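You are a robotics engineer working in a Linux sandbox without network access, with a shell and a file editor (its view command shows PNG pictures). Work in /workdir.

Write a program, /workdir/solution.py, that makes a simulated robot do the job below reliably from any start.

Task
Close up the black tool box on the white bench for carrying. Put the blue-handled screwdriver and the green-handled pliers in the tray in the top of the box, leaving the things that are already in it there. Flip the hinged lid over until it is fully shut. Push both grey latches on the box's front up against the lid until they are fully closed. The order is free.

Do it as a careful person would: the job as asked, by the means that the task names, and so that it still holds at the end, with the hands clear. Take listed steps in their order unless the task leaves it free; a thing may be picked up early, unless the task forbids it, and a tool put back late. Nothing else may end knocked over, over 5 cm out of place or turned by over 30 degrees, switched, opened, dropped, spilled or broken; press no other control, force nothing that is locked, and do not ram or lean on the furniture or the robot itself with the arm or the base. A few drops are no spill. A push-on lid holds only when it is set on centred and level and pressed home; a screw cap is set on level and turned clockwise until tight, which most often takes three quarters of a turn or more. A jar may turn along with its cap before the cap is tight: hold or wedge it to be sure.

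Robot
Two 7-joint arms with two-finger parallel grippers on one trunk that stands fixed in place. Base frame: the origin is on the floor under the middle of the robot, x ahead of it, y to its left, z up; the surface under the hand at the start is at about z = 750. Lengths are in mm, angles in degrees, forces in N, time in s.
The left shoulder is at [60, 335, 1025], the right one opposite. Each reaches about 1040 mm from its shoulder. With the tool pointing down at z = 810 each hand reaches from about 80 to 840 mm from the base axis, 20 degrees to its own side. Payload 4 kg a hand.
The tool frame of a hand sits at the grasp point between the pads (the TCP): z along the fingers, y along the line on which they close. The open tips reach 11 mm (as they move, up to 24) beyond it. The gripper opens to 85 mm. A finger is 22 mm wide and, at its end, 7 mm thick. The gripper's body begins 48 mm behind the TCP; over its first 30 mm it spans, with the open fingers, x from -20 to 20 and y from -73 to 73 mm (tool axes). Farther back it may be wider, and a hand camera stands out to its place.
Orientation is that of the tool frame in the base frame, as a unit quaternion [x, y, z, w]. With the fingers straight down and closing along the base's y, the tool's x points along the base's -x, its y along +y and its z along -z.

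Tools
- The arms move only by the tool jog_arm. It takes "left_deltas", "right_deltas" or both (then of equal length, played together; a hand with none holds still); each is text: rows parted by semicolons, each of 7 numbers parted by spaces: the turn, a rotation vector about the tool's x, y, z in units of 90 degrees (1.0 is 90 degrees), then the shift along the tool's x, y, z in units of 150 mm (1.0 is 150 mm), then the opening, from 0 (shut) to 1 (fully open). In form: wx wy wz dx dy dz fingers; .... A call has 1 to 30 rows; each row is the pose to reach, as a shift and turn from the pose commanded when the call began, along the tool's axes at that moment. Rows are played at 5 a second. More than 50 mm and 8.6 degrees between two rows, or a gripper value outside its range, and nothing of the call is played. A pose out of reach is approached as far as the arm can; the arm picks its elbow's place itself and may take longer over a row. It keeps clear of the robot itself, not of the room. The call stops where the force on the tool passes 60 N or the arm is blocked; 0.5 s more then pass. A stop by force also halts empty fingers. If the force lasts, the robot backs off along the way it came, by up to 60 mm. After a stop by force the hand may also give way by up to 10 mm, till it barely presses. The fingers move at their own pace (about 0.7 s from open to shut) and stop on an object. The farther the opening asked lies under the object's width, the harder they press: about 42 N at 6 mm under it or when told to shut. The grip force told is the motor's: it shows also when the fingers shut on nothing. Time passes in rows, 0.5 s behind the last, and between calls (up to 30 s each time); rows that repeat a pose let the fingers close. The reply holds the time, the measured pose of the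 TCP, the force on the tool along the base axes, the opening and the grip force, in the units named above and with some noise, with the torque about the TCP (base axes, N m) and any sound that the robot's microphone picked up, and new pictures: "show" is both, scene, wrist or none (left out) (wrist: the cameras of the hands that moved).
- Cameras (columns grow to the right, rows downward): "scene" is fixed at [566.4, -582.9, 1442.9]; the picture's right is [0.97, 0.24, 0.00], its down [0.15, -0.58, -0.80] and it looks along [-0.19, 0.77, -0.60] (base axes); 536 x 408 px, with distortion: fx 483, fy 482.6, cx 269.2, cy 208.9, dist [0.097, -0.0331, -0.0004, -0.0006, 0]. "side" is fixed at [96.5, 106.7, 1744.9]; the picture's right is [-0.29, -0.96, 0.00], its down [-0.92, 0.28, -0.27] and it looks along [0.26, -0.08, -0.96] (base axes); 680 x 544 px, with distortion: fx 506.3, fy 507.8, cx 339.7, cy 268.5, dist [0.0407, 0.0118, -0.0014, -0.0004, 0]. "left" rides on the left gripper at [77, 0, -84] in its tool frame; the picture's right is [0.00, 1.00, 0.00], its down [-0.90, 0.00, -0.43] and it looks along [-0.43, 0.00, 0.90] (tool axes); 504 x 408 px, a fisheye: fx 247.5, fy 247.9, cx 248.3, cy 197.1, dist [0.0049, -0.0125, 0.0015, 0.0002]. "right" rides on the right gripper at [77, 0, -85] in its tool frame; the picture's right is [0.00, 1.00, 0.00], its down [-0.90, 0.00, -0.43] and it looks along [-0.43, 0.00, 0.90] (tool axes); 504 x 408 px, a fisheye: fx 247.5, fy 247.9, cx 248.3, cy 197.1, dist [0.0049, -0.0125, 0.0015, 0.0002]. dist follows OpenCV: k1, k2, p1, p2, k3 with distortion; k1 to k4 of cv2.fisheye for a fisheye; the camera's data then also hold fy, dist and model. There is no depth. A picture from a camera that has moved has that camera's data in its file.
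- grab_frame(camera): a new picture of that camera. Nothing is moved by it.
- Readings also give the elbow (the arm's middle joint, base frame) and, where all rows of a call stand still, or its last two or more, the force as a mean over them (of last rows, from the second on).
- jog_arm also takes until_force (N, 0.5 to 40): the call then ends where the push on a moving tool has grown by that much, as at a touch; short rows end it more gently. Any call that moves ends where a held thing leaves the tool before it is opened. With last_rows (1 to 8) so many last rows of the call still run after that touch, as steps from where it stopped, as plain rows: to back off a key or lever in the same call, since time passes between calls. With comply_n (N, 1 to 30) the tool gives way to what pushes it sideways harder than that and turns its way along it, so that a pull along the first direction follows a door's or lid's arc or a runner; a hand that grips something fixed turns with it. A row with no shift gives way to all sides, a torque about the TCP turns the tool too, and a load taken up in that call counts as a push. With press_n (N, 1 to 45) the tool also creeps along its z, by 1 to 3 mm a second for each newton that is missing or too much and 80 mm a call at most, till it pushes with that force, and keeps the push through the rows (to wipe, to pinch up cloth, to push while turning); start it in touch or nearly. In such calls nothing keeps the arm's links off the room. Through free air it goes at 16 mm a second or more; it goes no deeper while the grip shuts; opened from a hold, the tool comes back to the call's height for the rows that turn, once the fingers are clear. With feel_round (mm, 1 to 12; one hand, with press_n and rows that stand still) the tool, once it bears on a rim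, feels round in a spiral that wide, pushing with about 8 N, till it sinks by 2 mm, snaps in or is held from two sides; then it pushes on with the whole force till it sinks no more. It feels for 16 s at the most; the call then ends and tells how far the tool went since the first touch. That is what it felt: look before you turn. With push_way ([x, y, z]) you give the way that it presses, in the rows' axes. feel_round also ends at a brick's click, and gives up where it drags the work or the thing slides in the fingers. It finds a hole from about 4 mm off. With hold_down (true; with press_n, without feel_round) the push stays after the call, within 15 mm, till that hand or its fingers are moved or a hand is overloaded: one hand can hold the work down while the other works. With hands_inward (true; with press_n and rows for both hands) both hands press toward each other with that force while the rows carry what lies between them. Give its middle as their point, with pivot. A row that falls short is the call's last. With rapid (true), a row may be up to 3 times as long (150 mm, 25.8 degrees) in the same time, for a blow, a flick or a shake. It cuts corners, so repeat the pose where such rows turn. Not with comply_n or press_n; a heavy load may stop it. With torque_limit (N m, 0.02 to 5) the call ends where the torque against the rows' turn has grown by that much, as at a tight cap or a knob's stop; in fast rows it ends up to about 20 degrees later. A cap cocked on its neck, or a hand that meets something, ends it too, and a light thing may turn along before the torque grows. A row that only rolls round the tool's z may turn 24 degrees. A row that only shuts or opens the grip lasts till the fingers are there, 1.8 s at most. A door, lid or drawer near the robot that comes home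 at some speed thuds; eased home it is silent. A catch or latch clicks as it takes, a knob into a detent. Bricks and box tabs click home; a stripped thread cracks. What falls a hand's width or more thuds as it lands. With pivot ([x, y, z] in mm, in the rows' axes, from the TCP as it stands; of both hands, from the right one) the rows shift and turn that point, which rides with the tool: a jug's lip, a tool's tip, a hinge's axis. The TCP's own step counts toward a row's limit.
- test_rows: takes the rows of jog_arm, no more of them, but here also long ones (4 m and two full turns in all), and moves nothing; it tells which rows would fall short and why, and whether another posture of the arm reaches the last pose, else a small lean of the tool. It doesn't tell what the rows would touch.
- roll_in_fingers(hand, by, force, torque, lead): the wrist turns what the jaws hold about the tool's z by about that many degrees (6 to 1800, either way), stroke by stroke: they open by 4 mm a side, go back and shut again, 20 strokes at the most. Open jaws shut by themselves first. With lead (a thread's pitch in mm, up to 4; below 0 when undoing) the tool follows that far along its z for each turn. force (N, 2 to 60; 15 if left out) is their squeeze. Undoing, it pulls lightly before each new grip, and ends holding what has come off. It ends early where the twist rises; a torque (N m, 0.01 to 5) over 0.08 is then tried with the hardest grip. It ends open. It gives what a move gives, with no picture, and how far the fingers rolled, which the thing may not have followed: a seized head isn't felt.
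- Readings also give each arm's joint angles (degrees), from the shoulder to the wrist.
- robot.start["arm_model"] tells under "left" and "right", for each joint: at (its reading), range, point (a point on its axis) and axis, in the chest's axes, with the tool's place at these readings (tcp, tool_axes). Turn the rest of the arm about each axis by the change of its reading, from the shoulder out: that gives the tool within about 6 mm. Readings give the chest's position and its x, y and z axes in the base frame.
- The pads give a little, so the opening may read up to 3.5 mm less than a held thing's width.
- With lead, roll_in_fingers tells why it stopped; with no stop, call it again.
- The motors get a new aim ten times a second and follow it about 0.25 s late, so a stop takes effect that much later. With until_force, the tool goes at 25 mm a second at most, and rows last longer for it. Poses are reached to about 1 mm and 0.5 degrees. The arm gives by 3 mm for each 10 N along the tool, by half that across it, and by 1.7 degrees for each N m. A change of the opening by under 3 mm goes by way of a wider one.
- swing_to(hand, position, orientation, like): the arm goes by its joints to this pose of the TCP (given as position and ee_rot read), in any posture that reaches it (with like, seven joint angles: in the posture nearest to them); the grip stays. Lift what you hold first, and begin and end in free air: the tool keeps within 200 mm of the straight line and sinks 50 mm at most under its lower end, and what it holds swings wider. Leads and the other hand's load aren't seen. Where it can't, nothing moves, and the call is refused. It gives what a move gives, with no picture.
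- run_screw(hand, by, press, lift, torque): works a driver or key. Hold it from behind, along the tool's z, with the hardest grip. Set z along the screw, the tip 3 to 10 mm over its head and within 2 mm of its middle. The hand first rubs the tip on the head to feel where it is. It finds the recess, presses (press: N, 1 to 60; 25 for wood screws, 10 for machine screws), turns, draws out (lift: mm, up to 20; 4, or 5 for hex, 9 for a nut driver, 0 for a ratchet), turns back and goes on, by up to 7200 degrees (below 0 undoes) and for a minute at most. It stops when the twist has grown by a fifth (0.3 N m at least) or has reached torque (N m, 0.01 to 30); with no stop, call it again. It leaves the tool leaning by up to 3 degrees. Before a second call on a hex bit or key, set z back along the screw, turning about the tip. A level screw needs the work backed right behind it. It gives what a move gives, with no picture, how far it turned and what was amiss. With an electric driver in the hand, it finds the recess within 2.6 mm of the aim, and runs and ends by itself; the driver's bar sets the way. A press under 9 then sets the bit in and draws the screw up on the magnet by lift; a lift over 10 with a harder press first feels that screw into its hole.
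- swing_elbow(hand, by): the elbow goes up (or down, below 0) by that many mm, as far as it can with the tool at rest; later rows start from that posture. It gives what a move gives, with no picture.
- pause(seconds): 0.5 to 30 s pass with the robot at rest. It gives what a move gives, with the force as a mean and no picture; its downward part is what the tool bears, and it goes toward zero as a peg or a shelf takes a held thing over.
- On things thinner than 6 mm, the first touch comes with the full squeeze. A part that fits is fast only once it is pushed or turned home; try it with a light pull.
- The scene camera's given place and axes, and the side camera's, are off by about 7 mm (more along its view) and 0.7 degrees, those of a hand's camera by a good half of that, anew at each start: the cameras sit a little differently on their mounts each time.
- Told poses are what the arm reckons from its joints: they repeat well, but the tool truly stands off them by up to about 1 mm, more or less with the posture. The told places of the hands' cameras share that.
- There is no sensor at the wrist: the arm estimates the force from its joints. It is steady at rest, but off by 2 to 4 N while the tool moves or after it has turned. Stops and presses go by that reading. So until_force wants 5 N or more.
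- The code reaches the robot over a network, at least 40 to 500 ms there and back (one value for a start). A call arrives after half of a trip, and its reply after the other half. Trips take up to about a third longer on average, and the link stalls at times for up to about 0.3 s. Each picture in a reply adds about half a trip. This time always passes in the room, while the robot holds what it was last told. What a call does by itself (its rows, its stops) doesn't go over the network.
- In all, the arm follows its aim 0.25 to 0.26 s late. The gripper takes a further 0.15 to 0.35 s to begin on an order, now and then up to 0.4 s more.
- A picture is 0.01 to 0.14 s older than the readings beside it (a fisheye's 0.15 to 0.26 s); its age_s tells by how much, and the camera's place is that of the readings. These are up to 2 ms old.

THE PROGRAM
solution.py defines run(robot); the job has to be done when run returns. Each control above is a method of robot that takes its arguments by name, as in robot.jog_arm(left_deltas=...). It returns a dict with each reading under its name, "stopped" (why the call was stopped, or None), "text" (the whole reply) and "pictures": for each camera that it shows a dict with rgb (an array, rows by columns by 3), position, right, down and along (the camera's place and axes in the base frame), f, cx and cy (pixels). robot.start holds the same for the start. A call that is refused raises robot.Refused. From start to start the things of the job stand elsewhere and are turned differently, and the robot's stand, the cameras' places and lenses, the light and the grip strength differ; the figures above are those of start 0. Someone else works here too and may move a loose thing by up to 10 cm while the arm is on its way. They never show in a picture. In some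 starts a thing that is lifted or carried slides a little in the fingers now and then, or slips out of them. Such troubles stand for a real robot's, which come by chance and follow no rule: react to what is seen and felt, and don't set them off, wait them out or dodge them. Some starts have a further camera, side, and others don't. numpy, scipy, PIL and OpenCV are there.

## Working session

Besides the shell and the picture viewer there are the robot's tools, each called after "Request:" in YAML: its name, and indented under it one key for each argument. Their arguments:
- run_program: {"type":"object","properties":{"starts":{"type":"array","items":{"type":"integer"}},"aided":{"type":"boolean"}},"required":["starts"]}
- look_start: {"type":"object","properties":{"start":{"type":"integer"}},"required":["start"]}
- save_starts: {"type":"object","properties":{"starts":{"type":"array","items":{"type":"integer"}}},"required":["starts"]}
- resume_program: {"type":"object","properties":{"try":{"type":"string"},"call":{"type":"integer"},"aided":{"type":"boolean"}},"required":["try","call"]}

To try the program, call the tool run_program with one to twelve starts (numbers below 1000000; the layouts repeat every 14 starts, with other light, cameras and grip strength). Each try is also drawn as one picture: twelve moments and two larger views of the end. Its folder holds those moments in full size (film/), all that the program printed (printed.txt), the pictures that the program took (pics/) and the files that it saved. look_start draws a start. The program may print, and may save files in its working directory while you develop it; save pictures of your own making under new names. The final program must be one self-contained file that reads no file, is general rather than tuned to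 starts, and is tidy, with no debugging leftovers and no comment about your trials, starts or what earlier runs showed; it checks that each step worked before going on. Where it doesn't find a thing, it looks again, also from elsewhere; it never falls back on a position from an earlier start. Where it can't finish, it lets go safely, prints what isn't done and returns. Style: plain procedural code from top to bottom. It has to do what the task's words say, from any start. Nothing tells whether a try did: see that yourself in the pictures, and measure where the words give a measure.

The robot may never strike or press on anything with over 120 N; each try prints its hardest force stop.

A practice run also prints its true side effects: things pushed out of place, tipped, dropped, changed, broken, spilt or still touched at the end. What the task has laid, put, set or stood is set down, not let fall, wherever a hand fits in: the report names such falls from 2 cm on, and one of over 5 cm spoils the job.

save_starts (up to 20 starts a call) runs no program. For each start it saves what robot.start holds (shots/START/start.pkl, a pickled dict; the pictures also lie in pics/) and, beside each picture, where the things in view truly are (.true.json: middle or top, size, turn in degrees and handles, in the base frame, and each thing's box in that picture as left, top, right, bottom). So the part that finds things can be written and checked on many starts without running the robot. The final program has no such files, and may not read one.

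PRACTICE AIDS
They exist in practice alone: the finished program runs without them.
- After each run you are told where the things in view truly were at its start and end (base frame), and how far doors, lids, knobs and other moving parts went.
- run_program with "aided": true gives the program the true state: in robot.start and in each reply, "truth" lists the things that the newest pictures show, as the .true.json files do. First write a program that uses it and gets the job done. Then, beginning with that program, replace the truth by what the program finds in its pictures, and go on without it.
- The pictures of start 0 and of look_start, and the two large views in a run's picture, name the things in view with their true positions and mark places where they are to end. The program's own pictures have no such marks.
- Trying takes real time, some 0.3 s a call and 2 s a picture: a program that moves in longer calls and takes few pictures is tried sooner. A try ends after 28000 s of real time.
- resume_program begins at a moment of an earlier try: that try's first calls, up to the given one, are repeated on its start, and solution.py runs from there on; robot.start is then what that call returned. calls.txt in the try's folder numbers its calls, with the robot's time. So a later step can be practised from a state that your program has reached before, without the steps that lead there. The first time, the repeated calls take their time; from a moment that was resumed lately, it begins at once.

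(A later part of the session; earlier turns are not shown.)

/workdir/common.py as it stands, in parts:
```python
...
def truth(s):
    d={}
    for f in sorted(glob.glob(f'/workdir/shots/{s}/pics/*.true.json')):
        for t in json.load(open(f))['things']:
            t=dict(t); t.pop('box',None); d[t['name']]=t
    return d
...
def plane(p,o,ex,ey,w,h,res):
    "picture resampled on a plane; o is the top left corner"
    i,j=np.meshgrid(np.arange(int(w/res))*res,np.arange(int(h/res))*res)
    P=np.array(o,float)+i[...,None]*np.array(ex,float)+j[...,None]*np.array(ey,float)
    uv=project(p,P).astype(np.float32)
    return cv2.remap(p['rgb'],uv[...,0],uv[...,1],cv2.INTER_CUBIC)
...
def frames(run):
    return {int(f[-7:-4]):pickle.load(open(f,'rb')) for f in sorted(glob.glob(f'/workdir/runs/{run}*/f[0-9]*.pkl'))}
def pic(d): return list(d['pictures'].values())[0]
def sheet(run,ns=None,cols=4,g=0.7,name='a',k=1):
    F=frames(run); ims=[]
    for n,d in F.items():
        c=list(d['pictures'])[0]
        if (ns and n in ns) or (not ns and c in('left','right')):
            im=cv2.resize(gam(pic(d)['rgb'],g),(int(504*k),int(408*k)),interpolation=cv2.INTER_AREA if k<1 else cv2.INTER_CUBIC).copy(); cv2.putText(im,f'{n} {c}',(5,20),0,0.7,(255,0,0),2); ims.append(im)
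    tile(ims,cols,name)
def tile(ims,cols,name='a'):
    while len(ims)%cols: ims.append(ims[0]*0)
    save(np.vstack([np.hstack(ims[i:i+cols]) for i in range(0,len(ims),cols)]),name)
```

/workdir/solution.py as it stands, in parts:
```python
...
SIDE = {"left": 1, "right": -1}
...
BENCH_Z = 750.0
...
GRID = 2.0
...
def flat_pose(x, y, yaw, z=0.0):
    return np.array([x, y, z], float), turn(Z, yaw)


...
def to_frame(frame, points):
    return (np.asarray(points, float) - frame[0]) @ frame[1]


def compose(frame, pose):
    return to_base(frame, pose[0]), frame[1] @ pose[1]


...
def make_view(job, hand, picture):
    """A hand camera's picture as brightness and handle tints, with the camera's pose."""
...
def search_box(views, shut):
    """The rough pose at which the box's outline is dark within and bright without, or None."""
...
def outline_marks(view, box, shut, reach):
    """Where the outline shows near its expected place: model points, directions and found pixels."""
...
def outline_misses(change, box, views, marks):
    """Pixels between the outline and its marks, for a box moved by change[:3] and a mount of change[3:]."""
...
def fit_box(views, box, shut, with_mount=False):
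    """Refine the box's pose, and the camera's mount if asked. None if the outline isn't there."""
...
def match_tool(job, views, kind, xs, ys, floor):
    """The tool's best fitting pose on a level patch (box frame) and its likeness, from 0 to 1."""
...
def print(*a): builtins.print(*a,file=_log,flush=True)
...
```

Request:
run_program:
  starts: [0,18,32,17,11,21,10,13]
  aided: true

```text
start 0: the program ran to its end; ended at 68 s after 29 calls; force stops 0; side effects: none; picture: runs/005_start0/film.png
truly, at the start (base frame, mm): blue screwdriver middle [298.0, 201.0, 762.0], turned 19.0 degrees; tool box tray top [540.0, 85.0, 836.0], turned 90.0 degrees; green pliers middle [359.0, -59.0, 756.0], turned 95.0 degrees; tool box lid middle [728.0, 85.0, 975.0], turned to 119.0 degrees (shut 0.0, open 119.0); left tool box latch middle [388.0, -65.0, 860.0], turned to 75.4 degrees (shut 0.0, open 165.0); right tool box latch middle [388.0, 235.0, 860.0], turned to 75.4 degrees (shut 0.0, open 165.0); marking crayon middle [482.0, 134.0, 843.0], turned 96.0 degrees; steel bracket middle [606.0, 205.0, 844.0], turned 90.0 degrees; tool tray middle [540.0, 85.0, 847.0], turned 90.0 degrees; wooden stirring stick middle [460.0, 385.0, 753.0], turned 2.0 degrees; open tool box middle [538.0, 85.0, 815.0], turned 90.0 degrees; measuring jug middle [635.0, 440.0, 822.0], turned -30.0 degrees; water spray trigger middle [629.0, 570.0, 930.0], turned to -0.0 degrees (shut 0.0, open 20.0)
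truly, at the end (base frame, mm): blue screwdriver middle [298.0, 201.0, 762.0], turned 19.0 degrees; tool box tray top [540.0, 85.0, 836.0], turned 90.0 degrees; green pliers middle [359.0, -59.0, 756.0], turned 95.0 degrees; tool box lid middle [728.0, 85.0, 975.0], turned to 119.0 degrees (shut 0.0, open 119.0); left tool box latch middle [388.0, -65.0, 860.0], turned to 75.4 degrees (shut 0.0, open 165.0); right tool box latch middle [388.0, 235.0, 860.0], turned to 75.4 degrees (shut 0.0, open 165.0); marking crayon middle [482.0, 134.0, 843.0], turned 96.0 degrees; tool tray middle [540.0, 85.0, 847.0], turned 90.0 degrees; open tool box middle [538.0, 85.0, 815.0], turned 90.0 degrees; water spray trigger middle [629.0, 570.0, 930.0], turned to -0.0 degrees (shut 0.0, open 20.0); steel bracket middle [606.0, 205.0, 844.0], turned 90.0 degrees; kitchen scale middle [380.0, 510.0, 759.0], turned 90.0 degrees; wooden stirring stick middle [460.0, 385.0, 753.0], turned 2.0 degrees; measuring jug middle [635.0, 440.0, 822.0], turned -30.0 degrees; tiny coir wisp middle [216.0, -248.0, 754.0]; kitchen scale tare button middle [466.0, 565.0, 769.0], slid to -0.0 (shut 0.0, open 2.0)
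truly, parts that move: tool box lid turns from 0 (shut) to 119 (open) degrees: 119 at the start, 119 to 119 on the way, 119 at the end; left tool box latch turns from 0 (shut) to 165 (open) degrees: 75.4 at the start, 75.4 to 75.4 on the way, 75.4 at the end; right tool box latch turns from 0 (shut) to 165 (open) degrees: 75.4 at the start, 75.4 to 75.4 on the way, 75.4 at the end; water spray trigger turns from 0 (shut) to 20 (open) degrees: -0 at the start, -0 to -0 on the way, -0 at the end; kitchen scale tare button slides from 0 (shut) to 2 (open) mm: -0 at the start, -0 to -0 on the way, -0 at the end

start 18: the program ran to its end; ended at 73 s after 32 calls; force stops 0; side effects: none; picture: runs/005_start18/film.png
truly, at the start (base frame, mm): blue screwdriver middle [358.0, 157.0, 762.0], turned 88.0 degrees; tool box tray top [505.0, -20.0, 836.0], turned 90.0 degrees; green pliers middle [279.0, -2.0, 756.0], turned -88.0 degrees; tool box lid middle [693.0, -20.0, 975.0], turned to 119.0 degrees (shut 0.0, open 119.0); left tool box latch middle [353.0, -170.0, 860.0], turned to 75.4 degrees (shut 0.0, open 165.0); right tool box latch middle [353.0, 130.0, 860.0], turned to 75.4 degrees (shut 0.0, open 165.0); tool tray middle [505.0, -20.0, 847.0], turned 90.0 degrees; marking crayon middle [447.0, 29.0, 843.0], turned 96.0 degrees; open tool box middle [503.0, -20.0, 815.0], turned 90.0 degrees; pale coir ply middle [365.0, -379.0, 752.0], its own corners [[196.0, -315.0, 752.0], [199.0, -414.0, 752.0], [532.0, -476.0, 752.0], [537.0, -293.0, 752.0]], 100% lying open; long coir sheet middle [375.0, -379.0, 751.0], its own corners [[176.0, -314.0, 751.0], [178.0, -414.0, 751.0], [572.0, -476.0, 751.0], [579.0, -296.0, 751.0]],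 100% lying open; tiny coir wisp middle [216.0, -298.0, 754.0]; steel bracket middle [571.0, 100.0, 844.0], turned 90.0 degrees
truly, at the end (base frame, mm): blue screwdriver middle [358.0, 157.0, 762.0], turned 88.0 degrees; tool box tray top [505.0, -20.0, 836.0], turned 90.0 degrees; green pliers middle [279.0, -2.0, 756.0], turned -88.0 degrees; tool box lid middle [693.0, -20.0, 975.0], turned to 119.0 degrees (shut 0.0, open 119.0); left tool box latch middle [353.0, -170.0, 860.0], turned to 75.4 degrees (shut 0.0, open 165.0); right tool box latch middle [353.0, 130.0, 860.0], turned to 75.4 degrees (shut 0.0, open 165.0); marking crayon middle [447.0, 29.0, 843.0], turned 96.0 degrees; tool tray middle [505.0, -20.0, 847.0], turned 90.0 degrees; open tool box middle [503.0, -20.0, 815.0], turned 90.0 degrees; water spray trigger middle [629.0, 520.0, 930.0], turned to -0.0 degrees (shut 0.0, open 20.0); tiny coir wisp middle [216.0, -298.0, 754.0]; steel bracket middle [571.0, 100.0, 844.0], turned 90.0 degrees; pale coir ply middle [365.0, -379.0, 752.0], its own corners [[196.0, -315.0, 752.0], [199.0, -414.0, 752.0], [532.0, -476.0, 752.0], [537.0, -293.0, 752.0]], 100% lying open; long coir sheet middle [375.0, -379.0, 751.0], its own corners [[176.0, -314.0, 751.0], [178.0, -414.0, 751.0], [572.0, -476.0, 751.0], [579.0, -296.0, 751.0]], 100% lying open; kitchen scale middle [380.0, 460.0, 759.0], turned 90.0 degrees; kitchen scale tare button middle [466.0, 515.0, 769.0], slid to -0.0 (shut 0.0, open 2.0)
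truly, parts that move: tool box lid turns from 0 (shut) to 119 (open) degrees: 119 at the start, 119 to 119 on the way, 119 at the end; left tool box latch turns from 0 (shut) to 165 (open) degrees: 75.4 at the start, 75.4 to 75.4 on the way, 75.4 at the end; right tool box latch turns from 0 (shut) to 165 (open) degrees: 75.4 at the start, 75.4 to 75.4 on the way, 75.4 at the end; water spray trigger turns from 0 (shut) to 20 (open) degrees: -0 at the start, -0 to -0 on the way, -0 at the end; kitchen scale tare button slides from 0 (shut) to 2 (open) mm: -0 at the start, -0 to -0 on the way, -0 at the end

start 32: the program ran to its end; ended at 69 s after 32 calls; force stops 0; side effects: none; picture: runs/005_start32/film.png
truly, at the start (base frame, mm): blue screwdriver middle [358.0, 157.0, 762.0], turned 88.0 degrees; tool box tray top [505.0, -20.0, 836.0], turned 90.0 degrees; green pliers middle [279.0, -2.0, 756.0], turned -88.0 degrees; tool box lid middle [693.0, -20.0, 975.0], turned to 119.0 degrees (shut 0.0, open 119.0); left tool box latch middle [353.0, -170.0, 860.0], turned to 75.4 degrees (shut 0.0, open 165.0); right tool box latch middle [353.0, 130.0, 860.0], turned to 75.4 degrees (shut 0.0, open 165.0); marking crayon middle [447.0, 29.0, 843.0], turned 96.0 degrees; steel bracket middle [571.0, 100.0, 844.0], turned 90.0 degrees; tool tray middle [505.0, -20.0, 847.0], turned 90.0 degrees; open tool box middle [503.0, -20.0, 815.0], turned 90.0 degrees; wooden stirring stick middle [460.0, 335.0, 753.0], turned 2.0 degrees; measuring jug middle [635.0, 390.0, 822.0], turned -30.0 degrees; long coir sheet middle [375.0, -379.0, 751.0], its own corners [[176.0, -314.0, 751.0], [178.0, -414.0, 751.0], [572.0, -476.0, 751.0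], [579.0, -296.0, 751.0]], 100% lying open; pale coir ply middle [365.0, -379.0, 752.0], its own corners [[196.0, -315.0, 752.0], [199.0, -414.0, 752.0], [532.0, -476.0, 752.0], [537.0, -293.0, 752.0]], 100% lying open; water spray trigger middle [629.0, 520.0, 930.0], turned to -0.0 degrees (shut 0.0, open 20.0); tiny coir wisp middle [216.0, -298.0, 754.0]
truly, at the end (base frame, mm): blue screwdriver middle [358.0, 157.0, 762.0], turned 88.0 degrees; tool box tray top [505.0, -20.0, 836.0], turned 90.0 degrees; green pliers middle [279.0, -2.0, 756.0], turned -88.0 degrees; tool box lid middle [693.0, -20.0, 975.0], turned to 119.0 degrees (shut 0.0, open 119.0); left tool box latch middle [353.0, -170.0, 860.0], turned to 75.4 degrees (shut 0.0, open 165.0); right tool box latch middle [353.0, 130.0, 860.0], turned to 75.4 degrees (shut 0.0, open 165.0); marking crayon middle [447.0, 29.0, 843.0], turned 96.0 degrees; tool tray middle [505.0, -20.0, 847.0], turned 90.0 degrees; water spray trigger middle [629.0, 520.0, 930.0], turned to -0.0 degrees (shut 0.0, open 20.0); open tool box middle [503.0, -20.0, 815.0], turned 90.0 degrees; tiny coir wisp middle [216.0, -298.0, 754.0]; pale coir ply middle [365.0, -379.0, 752.0], its own corners [[196.0, -315.0, 752.0], [199.0, -414.0, 752.0], [532.0, -476.0, 752.0], [537.0, -293.0, 752.0]], 100% lying open; long coir sheet middle [375.0, -379.0, 751.0], its own corners [[176.0, -314.0, 751.0], [178.0, -414.0, 751.0], [572.0, -476.0, 751.0], [579.0, -296.0, 751.0]], 100% lying open; steel bracket middle [571.0, 100.0, 844.0], turned 90.0 degrees; kitchen scale middle [380.0, 460.0, 759.0], turned 90.0 degrees; kitchen scale tare button middle [466.0, 515.0, 769.0], slid to -0.0 (shut 0.0, open 2.0)
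truly, parts that move: tool box lid turns from 0 (shut) to 119 (open) degrees: 119 at the start, 119 to 119 on the way, 119 at the end; left tool box latch turns from 0 (shut) to 165 (open) degrees: 75.4 at the start, 75.4 to 75.4 on the way, 75.4 at the end; right tool box latch turns from 0 (shut) to 165 (open) degrees: 75.4 at the start, 75.4 to 75.4 on the way, 75.4 at the end; water spray trigger turns from 0 (shut) to 20 (open) degrees: -0 at the start, -0 to -0 on the way, -0 at the end; kitchen scale tare button slides from 0 (shut) to 2 (open) mm: -0 at the start, -0 to -0 on the way, -0 at the end

start 17: the program ran to its end; ended at 68 s after 32 calls; force stops 0; side effects: none; picture: runs/005_start17/film.png
truly, at the start (base frame, mm): blue screwdriver middle [391.0, 164.0, 762.0], turned -114.0 degrees; tool box tray top [581.0, -20.0, 836.0], turned 90.0 degrees; green pliers middle [337.0, -140.0, 756.0], turned 23.0 degrees; tool box lid middle [769.0, -20.0, 975.0], turned to 119.0 degrees (shut 0.0, open 119.0); left tool box latch middle [429.0, -170.0, 860.0], turned to 75.4 degrees (shut 0.0, open 165.0); right tool box latch middle [429.0, 130.0, 860.0], turned to 75.4 degrees (shut 0.0, open 165.0); marking crayon middle [523.0, 29.0, 843.0], turned 96.0 degrees
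truly, at the end (base frame, mm): blue screwdriver middle [391.0, 164.0, 762.0], turned -114.0 degrees; tool box tray top [581.0, -20.0, 836.0], turned 90.0 degrees; green pliers middle [337.0, -140.0, 756.0], turned 23.0 degrees; tool box lid middle [769.0, -20.0, 975.0], turned to 119.0 degrees (shut 0.0, open 119.0); left tool box latch middle [429.0, -170.0, 860.0], turned to 75.4 degrees (shut 0.0, open 165.0); right tool box latch middle [429.0, 130.0, 860.0], turned to 75.4 degrees (shut 0.0, open 165.0); marking crayon middle [523.0, 29.0, 843.0], turned 96.0 degrees; tool tray middle [581.0, -20.0, 847.0], turned 90.0 degrees; open tool box middle [579.0, -20.0, 815.0], turned 90.0 degrees; water spray trigger middle [629.0, 520.0, 930.0], turned to -0.0 degrees (shut 0.0, open 20.0); steel bracket middle [647.0, 100.0, 844.0], turned 90.0 degrees; kitchen scale middle [380.0, 460.0, 759.0], turned 90.0 degrees; long coir sheet middle [375.0, -379.0, 751.0], its own corners [[176.0, -314.0, 751.0], [178.0, -414.0, 751.0], [572.0, -476.0, 751.0], [579.0, -296.0, 751.0]], 100% lying open; pale coir ply middle [365.0, -379.0, 752.0], its own corners [[196.0, -315.0, 752.0], [199.0, -414.0, 752.0], [532.0, -476.0, 752.0], [537.0, -293.0, 752.0]], 100% lying open; kitchen scale tare button middle [466.0, 515.0, 769.0], slid to -0.0 (shut 0.0, open 2.0); tiny coir wisp middle [216.0, -298.0, 754.0]
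truly, parts that move: tool box lid turns from 0 (shut) to 119 (open) degrees: 119 at the start, 119 to 119 on the way, 119 at the end; left tool box latch turns from 0 (shut) to 165 (open) degrees: 75.4 at the start, 75.4 to 75.4 on the way, 75.4 at the end; right tool box latch turns from 0 (shut) to 165 (open) degrees: 75.4 at the start, 75.4 to 75.4 on the way, 75.4 at the end; water spray trigger turns from 0 (shut) to 20 (open) degrees: -0 at the start, -0 to -0 on the way, -0 at the end; kitchen scale tare button slides from 0 (shut) to 2 (open) mm: -0 at the start, -0 to -0 on the way, -0 at the end

start 11: the program ran to its end; ended at 78 s after 32 calls; force stops 0; side effects: none; picture: runs/005_start11/film.png
truly, at the start (base frame, mm): blue screwdriver middle [304.0, 113.0, 762.0], turned 165.0 degrees; tool box tray top [540.0, 69.0, 836.0], turned 90.0 degrees; green pliers middle [331.0, -45.0, 756.0], turned -89.0 degrees; tool box lid middle [728.0, 69.0, 975.0], turned to 119.0 degrees (shut 0.0, open 119.0); left tool box latch middle [388.0, -81.0, 860.0], turned to 75.4 degrees (shut 0.0, open 165.0); right tool box latch middle [388.0, 219.0, 860.0], turned to 75.4 degrees (shut 0.0, open 165.0); tool tray middle [540.0, 69.0, 847.0], turned 90.0 degrees; marking crayon middle [482.0, 118.0, 843.0], turned 96.0 degrees; open tool box middle [538.0, 69.0, 815.0], turned 90.0 degrees; steel bracket middle [606.0, 189.0, 844.0], turned 90.0 degrees; long coir sheet middle [375.0, -329.0, 751.0], its own corners [[176.0, -264.0, 751.0], [178.0, -364.0, 751.0], [572.0, -426.0, 751.0], [579.0, -246.0, 751.0]], 100% lying open; pale coir ply middle [365.0, -329.0, 752.0], its own corners [[196.0, -265.0, 752.0], [199.0, -364.0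, 752.0], [532.0, -426.0, 752.0], [537.0, -243.0, 752.0]], 100% lying open
truly, at the end (base frame, mm): blue screwdriver middle [304.0, 113.0, 762.0], turned 165.0 degrees; tool box tray top [540.0, 69.0, 836.0], turned 90.0 degrees; green pliers middle [331.0, -45.0, 756.0], turned -89.0 degrees; tool box lid middle [728.0, 69.0, 975.0], turned to 119.0 degrees (shut 0.0, open 119.0); left tool box latch middle [388.0, -81.0, 860.0], turned to 75.4 degrees (shut 0.0, open 165.0); right tool box latch middle [388.0, 219.0, 860.0], turned to 75.4 degrees (shut 0.0, open 165.0); marking crayon middle [482.0, 118.0, 843.0], turned 96.0 degrees; tool tray middle [540.0, 69.0, 847.0], turned 90.0 degrees; open tool box middle [538.0, 69.0, 815.0], turned 90.0 degrees; water spray trigger middle [629.0, 570.0, 930.0], turned to -0.0 degrees (shut 0.0, open 20.0); steel bracket middle [606.0, 189.0, 844.0], turned 90.0 degrees; kitchen scale middle [380.0, 510.0, 759.0], turned 90.0 degrees; tiny coir wisp middle [216.0, -248.0, 754.0]; wooden stirring stick middle [460.0, 385.0, 753.0], turned 2.0 degrees; measuring jug middle [635.0, 440.0, 822.0], turned -30.0 degrees; pale coir ply middle [365.0, -329.0, 752.0], its own corners [[196.0, -265.0, 752.0], [199.0, -364.0, 752.0], [532.0, -426.0, 752.0], [537.0, -243.0, 752.0]], 100% lying open
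truly, parts that move: tool box lid turns from 0 (shut) to 119 (open) degrees: 119 at the start, 119 to 119 on the way, 119 at the end; left tool box latch turns from 0 (shut) to 165 (open) degrees: 75.4 at the start, 75.4 to 75.4 on the way, 75.4 at the end; right tool box latch turns from 0 (shut) to 165 (open) degrees: 75.4 at the start, 75.4 to 75.4 on the way, 75.4 at the end; water spray trigger turns from 0 (shut) to 20 (open) degrees: -0 at the start, -0 to -0 on the way, -0 at the end; kitchen scale tare button slides from 0 (shut) to 2 (open) mm: -0 at the start, -0 to -0 on the way, -0 at the end

start 21: the program ran to its end; ended at 75 s after 32 calls; force stops 0; side effects: none; picture: runs/005_start21/film.png
truly, at the start (base frame, mm): blue screwdriver middle [314.0, 110.0, 762.0], turned 9.0 degrees; tool box tray top [570.0, 30.0, 836.0], turned 90.0 degrees; green pliers middle [323.0, -30.0, 756.0], turned -180.0 degrees; tool box lid middle [758.0, 30.0, 975.0], turned to 119.0 degrees (shut 0.0, open 119.0); left tool box latch middle [418.0, -120.0, 860.0], turned to 75.4 degrees (shut 0.0, open 165.0); right tool box latch middle [418.0, 180.0, 860.0], turned to 75.4 degrees (shut 0.0, open 165.0); marking crayon middle [512.0, 79.0, 843.0], turned 96.0 degrees; tool tray middle [570.0, 30.0, 847.0], turned 90.0 degrees; pale coir ply middle [365.0, -329.0, 752.0], its own corners [[196.0, -265.0, 752.0], [199.0, -364.0, 752.0], [532.0, -426.0, 752.0], [537.0, -243.0, 752.0]], 100% lying open; long coir sheet middle [375.0, -329.0, 751.0], its own corners [[176.0, -264.0, 751.0], [178.0, -364.0, 751.0], [572.0, -426.0, 751.0], [579.0, -246.0, 751.0]], 100% lying open; open tool box middle [568.0, 30.0, 815.0], turned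 90.0 degrees; tiny coir wisp middle [216.0, -248.0, 754.0]; steel bracket middle [636.0, 150.0, 844.0], turned 90.0 degrees
truly, at the end (base frame, mm): blue screwdriver middle [314.0, 110.0, 762.0], turned 9.0 degrees; tool box tray top [570.0, 30.0, 836.0], turned 90.0 degrees; green pliers middle [323.0, -30.0, 756.0], turned -180.0 degrees; tool box lid middle [758.0, 30.0, 975.0], turned to 119.0 degrees (shut 0.0, open 119.0); left tool box latch middle [418.0, -120.0, 860.0], turned to 75.4 degrees (shut 0.0, open 165.0); right tool box latch middle [418.0, 180.0, 860.0], turned to 75.4 degrees (shut 0.0, open 165.0); marking crayon middle [512.0, 79.0, 843.0], turned 96.0 degrees; tool tray middle [570.0, 30.0, 847.0], turned 90.0 degrees; open tool box middle [568.0, 30.0, 815.0], turned 90.0 degrees; water spray trigger middle [629.0, 570.0, 930.0], turned to -0.0 degrees (shut 0.0, open 20.0); pale coir ply middle [365.0, -329.0, 752.0], its own corners [[196.0, -265.0, 752.0], [199.0, -364.0, 752.0], [532.0, -426.0, 752.0], [537.0, -243.0, 752.0]], 100% lying open; long coir sheet middle [375.0, -329.0, 751.0], its own corners [[176.0, -264.0, 751.0], [178.0, -364.0, 751.0], [572.0, -426.0, 751.0], [579.0, -246.0, 751.0]], 100% lying open; steel bracket middle [636.0, 150.0, 844.0], turned 90.0 degrees; tiny coir wisp middle [216.0, -248.0, 754.0]; kitchen scale middle [380.0, 510.0, 759.0], turned 90.0 degrees; wooden stirring stick middle [460.0, 385.0, 753.0], turned 2.0 degrees
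truly, parts that move: tool box lid turns from 0 (shut) to 119 (open) degrees: 119 at the start, 119 to 119 on the way, 119 at the end; left tool box latch turns from 0 (shut) to 165 (open) degrees: 75.4 at the start, 75.4 to 75.4 on the way, 75.4 at the end; right tool box latch turns from 0 (shut) to 165 (open) degrees: 75.4 at the start, 75.4 to 75.4 on the way, 75.4 at the end; water spray trigger turns from 0 (shut) to 20 (open) degrees: -0 at the start, -0 to -0 on the way, -0 at the end; kitchen scale tare button slides from 0 (shut) to 2 (open) mm: -0 at the start, -0 to -0 on the way, -0 at the end

start 10: the program ran to its end; ended at 71 s after 32 calls; force stops 0; side effects: none; picture: runs/005_start10/film.png
truly, at the start (base frame, mm): blue screwdriver middle [362.0, 20.0, 762.0], turned 103.0 degrees; tool box tray top [602.0, -20.0, 836.0], turned 90.0 degrees; green pliers middle [384.0, -144.0, 756.0], turned -172.0 degrees; tool box lid middle [790.0, -20.0, 975.0], turned to 119.0 degrees (shut 0.0, open 119.0); left tool box latch middle [450.0, -170.0, 860.0], turned to 75.4 degrees (shut 0.0, open 165.0); right tool box latch middle [450.0, 130.0, 860.0], turned to 75.4 degrees (shut 0.0, open 165.0); marking crayon middle [544.0, 29.0, 843.0], turned 96.0 degrees; steel bracket middle [668.0, 100.0, 844.0], turned 90.0 degrees; tool tray middle [602.0, -20.0, 847.0], turned 90.0 degrees; wooden stirring stick middle [460.0, 335.0, 753.0], turned 2.0 degrees; open tool box middle [600.0, -20.0, 815.0], turned 90.0 degrees; measuring jug middle [635.0, 390.0, 822.0], turned -30.0 degrees
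truly, at the end (base frame, mm): blue screwdriver middle [362.0, 20.0, 762.0], turned 103.0 degrees; tool box tray top [602.0, -20.0, 836.0], turned 90.0 degrees; green pliers middle [384.0, -144.0, 756.0], turned -172.0 degrees; tool box lid middle [790.0, -20.0, 975.0], turned to 119.0 degrees (shut 0.0, open 119.0); left tool box latch middle [450.0, -170.0, 860.0], turned to 75.4 degrees (shut 0.0, open 165.0); right tool box latch middle [450.0, 130.0, 860.0], turned to 75.4 degrees (shut 0.0, open 165.0); marking crayon middle [544.0, 29.0, 843.0], turned 96.0 degrees; tool tray middle [602.0, -20.0, 847.0], turned 90.0 degrees; open tool box middle [600.0, -20.0, 815.0], turned 90.0 degrees; water spray trigger middle [629.0, 520.0, 930.0], turned to -0.0 degrees (shut 0.0, open 20.0); steel bracket middle [668.0, 100.0, 844.0], turned 90.0 degrees; long coir sheet middle [375.0, -379.0, 751.0], its own corners [[176.0, -314.0, 751.0], [178.0, -414.0, 751.0], [572.0, -476.0, 751.0], [579.0, -296.0, 751.0]], 100% lying open; pale coir ply middle [365.0, -379.0, 752.0], its own corners [[196.0, -315.0, 752.0], [199.0, -414.0, 752.0], [532.0, -476.0, 752.0], [537.0, -293.0, 752.0]], 100% lying open; kitchen scale middle [380.0, 460.0, 759.0], turned 90.0 degrees; kitchen scale tare button middle [466.0, 515.0, 769.0], slid to -0.0 (shut 0.0, open 2.0); measuring jug middle [635.0, 390.0, 822.0], turned -30.0 degrees
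truly, parts that move: tool box lid turns from 0 (shut) to 119 (open) degrees: 119 at the start, 119 to 119 on the way, 119 at the end; left tool box latch turns from 0 (shut) to 165 (open) degrees: 75.4 at the start, 75.4 to 75.4 on the way, 75.4 at the end; right tool box latch turns from 0 (shut) to 165 (open) degrees: 75.4 at the start, 75.4 to 75.4 on the way, 75.4 at the end; water spray trigger turns from 0 (shut) to 20 (open) degrees: -0 at the start, -0 to -0 on the way, -0 at the end; kitchen scale tare button slides from 0 (shut) to 2 (open) mm: -0 at the start, -0 to -0 on the way, -0 at the end

start 13: the program ran to its end; ended at 72 s after 32 calls; force stops 0; side effects: none; picture: runs/005_start13/film.png
truly, at the start (base frame, mm): blue screwdriver middle [330.0, 168.0, 762.0], turned -3.0 degrees; tool box tray top [540.0, 25.0, 836.0], turned 90.0 degrees; green pliers middle [304.0, -43.0, 756.0], turned -157.0 degrees; tool box lid middle [728.0, 25.0, 975.0], turned to 119.0 degrees (shut 0.0, open 119.0); left tool box latch middle [388.0, -125.0, 860.0], turned to 75.4 degrees (shut 0.0, open 165.0); right tool box latch middle [388.0, 175.0, 860.0], turned to 75.4 degrees (shut 0.0, open 165.0); tool tray middle [540.0, 25.0, 847.0], turned 90.0 degrees; marking crayon middle [482.0, 74.0, 843.0], turned 96.0 degrees; open tool box middle [538.0, 25.0, 815.0], turned 90.0 degrees; steel bracket middle [606.0, 145.0, 844.0], turned 90.0 degrees; long coir sheet middle [375.0, -379.0, 751.0], its own corners [[176.0, -314.0, 751.0], [178.0, -414.0, 751.0], [572.0, -476.0, 751.0], [579.0, -296.0, 751.0]], 100% lying open; pale coir ply middle [365.0, -379.0, 752.0], its own corners [[196.0, -315.0, 752.0], [199.0, -414.0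, 752.0], [532.0, -476.0, 752.0], [537.0, -293.0, 752.0]], 100% lying open; water spray trigger middle [629.0, 520.0, 930.0], turned to -0.0 degrees (shut 0.0, open 20.0); wooden stirring stick middle [460.0, 335.0, 753.0], turned 2.0 degrees
truly, at the end (base frame, mm): blue screwdriver middle [330.0, 168.0, 762.0], turned -3.0 degrees; tool box tray top [540.0, 25.0, 836.0], turned 90.0 degrees; green pliers middle [304.0, -43.0, 756.0], turned -157.0 degrees; tool box lid middle [728.0, 25.0, 975.0], turned to 119.0 degrees (shut 0.0, open 119.0); left tool box latch middle [388.0, -125.0, 860.0], turned to 75.4 degrees (shut 0.0, open 165.0); right tool box latch middle [388.0, 175.0, 860.0], turned to 75.4 degrees (shut 0.0, open 165.0); marking crayon middle [482.0, 74.0, 843.0], turned 96.0 degrees; tool tray middle [540.0, 25.0, 847.0], turned 90.0 degrees; water spray trigger middle [629.0, 520.0, 930.0], turned to -0.0 degrees (shut 0.0, open 20.0); open tool box middle [538.0, 25.0, 815.0], turned 90.0 degrees; steel bracket middle [606.0, 145.0, 844.0], turned 90.0 degrees; kitchen scale middle [380.0, 460.0, 759.0], turned 90.0 degrees; tiny coir wisp middle [216.0, -298.0, 754.0]; kitchen scale tare button middle [466.0, 515.0, 769.0], slid to -0.0 (shut 0.0, open 2.0); measuring jug middle [635.0, 390.0, 822.0], turned -30.0 degrees; pale coir ply middle [365.0, -379.0, 752.0], its own corners [[196.0, -315.0, 752.0], [199.0, -414.0, 752.0], [532.0, -476.0, 752.0], [537.0, -293.0, 752.0]], 100% lying open
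truly, parts that move: tool box lid turns from 0 (shut) to 119 (open) degrees: 119 at the start, 119 to 119 on the way, 119 at the end; left tool box latch turns from 0 (shut) to 165 (open) degrees: 75.4 at the start, 75.4 to 75.4 on the way, 75.4 at the end; right tool box latch turns from 0 (shut) to 165 (open) degrees: 75.4 at the start, 75.4 to 75.4 on the way, 75.4 at the end; water spray trigger turns from 0 (shut) to 20 (open) degrees: -0 at the start, -0 to -0 on the way, -0 at the end; kitchen scale tare button slides from 0 (shut) to 2 (open) mm: -0 at the start, -0 to -0 on the way, -0 at the end
```

```bash
cd /workdir; grep -h -e REFUS -e like runs/005*/log.txt | cut -c1-200 | head -5; cat > dev/off4.py <<'E'
import sys,time,glob,os; sys.path.insert(0,'/workdir')
import common as C
from solution import *
from builtins import print
np.set_printoptions(precision=1,suppress=True)
yaw=lambda p: np.degrees(np.arctan2(p[1][1,0],p[1][0,0]))
for r in sorted(glob.glob('runs/005*')):
    s=int(r.split('start')[1]); F=C.frames(os.path.basename(r)+'/../'+os.path.basename(r)); T=C.truth(s)
    p=T['tool box lid']['pivot']; tb=flat_pose((p[0]+T['left tool box latch']['pivot'][0])/2,p[1],0)
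    job={'mount':{h:np.zeros(6) for h in SIDE}}
    for h in SIDE:
        P=[d['pictures'][h] for d in F.values() if h in d['pictures']]
        views=[make_view(job,h,p) for p in P[:-2]]
        b=search_box(views[:1],False)
        f=fit_box(views,b,False,True); job['box'],job['mount'][h]=f
        marks=[outline_marks(v,f[0],False,4) for v in views]; res=outline_misses(np.r_[0,0,0,f[1]],f[0],views,marks)[:-9]
        views=[make_view(job,h,p) for p in P[-2:]]
        out=[]
        for k,n in (('pliers','green pliers'),('screwdriver','blue screwdriver')):
            lie,l=match_tool(job,views,k,np.arange(-480,120,GRID),np.arange(-500,500,GRID),BENCH_Z)
            w=compose(job['box'],lie)
            out+= [to_frame(flat_pose(*T[n]['centre'][:2],T[n]['yaw']),w[0])[:2],round((yaw(w)-T[n]['yaw']+180)%360-180),'%.2f |'%l]
        print(s,h[0],(b[0]-tb[0])[:2],(f[0][0]-tb[0])[:2],round(yaw(f[0]),1),f[1],len(res),'%.2f'%np.median(np.abs(res)),*out)
E
python3 dev/off4.py; python3 -c "
from common import *
sheet('005_start18',cols=5,k=0.7,g=1)"
```

```text
  #17 swing park<travel l t38 p[390.2, 420.3, 1180.0] F[-1 -0 0] o85.3 q[-10 4 6 78 -0 98 136] like[-15 4 0 78 -0 98 135]
0 l [2. 5.] [ 7.8 -0.3] 0.4 [ 4.1 -3.7  4.9 -0.1  0.7 -0.4] 100 0.36 [ 1.4 -1.2] 1 0.89 | [-3.6 -1.4] 0 0.93 |
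0 r [2. 5.] [ 0.6 -0.1] 0.7 [-0.  -1.1  9.5 -0.7 -0.1  0.1] 60 0.52 [-3.  -7.6] 0 0.88 | [ 6.4 -8.2] -1 0.94 |
10 l [10.5  0. ] [ 2.2 -0.3] 0.6 [ 3.3  0.5  5.2 -0.2  0.2 -0.5] 101 0.28 [ 0.7 -0.3] 1 0.88 | [-1.1  0.7] 0 0.96 |
10 r [10.5  0. ] [ 3.9 -1.1] 0.4 [-0.5 -0.2 -2.4 -0.   0.1 -0.4] 104 0.32 [0.3 0.5] 1 0.87 | [-1.5 -0. ] 0 0.96 |
11 l [2. 1.] [ 1.9 -1.6] 0.1 [ 4.1 -1.4 -2.1 -0.1 -0.1  0.1] 97 0.18 [ 0.4 -0.9] -1 0.90 | [-1.7  0.6] 1 0.92 |
11 r [12.  1.] [ 4.4 -3.5] -0.1 [-1.5  3.   2.2  0.  -0.2 -0.6] 97 0.28 [1.6 1.1] -1 0.92 | [-3.6  1.7] 1 0.79 |
13 l [12.  5.] [6.7 0.9] -0.2 [ 4.2 -0.2  3.2 -0.   0.1 -0.5] 102 0.61 [-0.2 -0.5] 1 0.90 | [-0.7 -0.2] -1 0.93 |
13 r [ 2. -5.] [ 7.1 -1.9] 0.5 [ 3.3 -2.8 -0.1 -0.1 -0.1 -0.3] 102 0.41 [2.1 1.7] 1 0.92 | [-1.8 -2.7] -1 0.90 |
17 l [1.5 0. ] [ 3.1 -3.3] -1.5 [ 0.6  2.9 -2.1  1.2 -0.5  1.1] 103 0.46 [-6.7  2.7] -1 0.87 | [-0.1 -1.5] 1 0.91 |
17 r [ 1.5 10. ] [-4.9  7.5] -1.5 [ -5.3 -11.   -4.1  -2.9   0.    1.1] 78 0.39 [ 7.7 -9. ] -2 0.89 | [-5.6 16.7] 0 0.88 |
18 l [-2.5  0. ] [3.1 0.5] -0.8 [ 2.8  3.9 -0.   1.8 -0.1  0.3] 103 0.69 [ 1.1 -4.7] 1 0.89 | [0.9 4.8] 0 0.90 |
18 r [7.5 0. ] [3.5 4.1] 0.9 [-0.3  1.9 -2.6  0.7  0.4 -1.8] 102 0.54 [ 2.  -0.6] 4 0.80 | [ 1.1 16. ] 12 0.76 |
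21 l [12. 10.] [3.6 0.9] 0.9 [ 3.7  3.5  4.8 -0.2  0.1 -1.1] 101 0.44 [-1.3  1. ] 2 0.89 | [-2.2 -1.4] 0 0.86 |
21 r [2. 0.] [ 2.  -0.7] 0.6 [-1.  -3.3  1.   0.3  0.2 -0.4] 103 0.32 [0.8 1.5] 1 0.89 | [-2.  -1.6] -1 0.93 |
32 l [-2.5  0. ] [ 3.8 -0.4] 0.2 [-0.2 -4.8 -1.3  0.4 -0.  -0.1] 102 0.38 [1. 0.] 1 0.90 | [2.2 2.2] 0 0.87 |
32 r [  7.5 -10. ] [ 3.8 -2.1] 0.1 [ 0.4  2.4 -3.3  0.1 -0.1 -0.4] 103 0.29 [ 2.1 -0.7] 1 0.90 | [0.3 2.3] 0 0.93 |
```

View /workdir/pics/a.png

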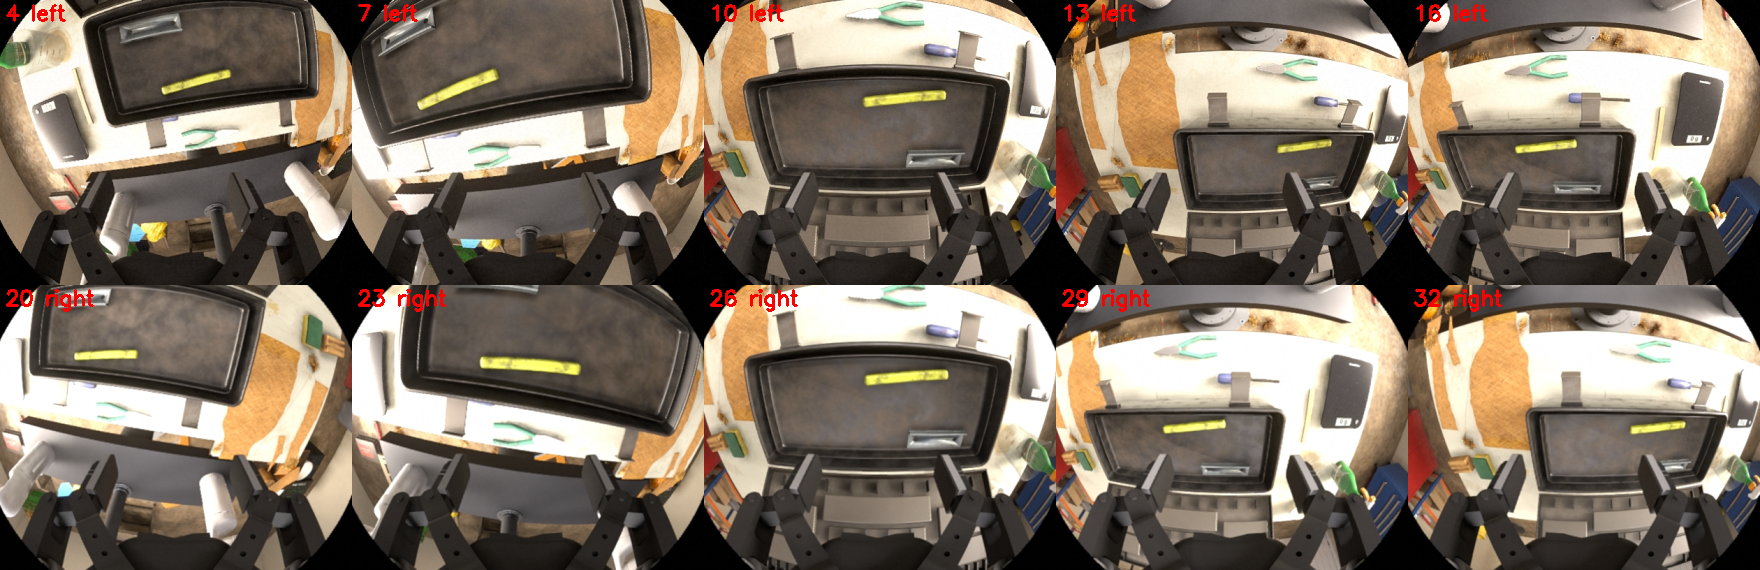

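```bash
cd /workdir && python3 -c "
from common import *
rows=[]
for s in (0,13,17,18):
    F=frames(f'005_start{s}'); T=truth(s); p=T['tool box lid']['pivot']; c=np.array([p[0]-117,p[1],877.])
    fs=list(F.values())
    for d in (fs[0],fs[2]):
        P=pic(d)
        im=plane(P,c+[-190,-270,0],[0,1,0],[1,0,0],540,150,0.6).copy()
        cv2.line(im,(400,125),(500,125),(255,0,0),1); cv2.line(im,(50,200),(50,230),(255,0,0),1); cv2.line(im,(850,200),(850,230),(255,0,0),1)
        rows.append(im)
tile(rows,2)
"
```

```text
(no output)
```

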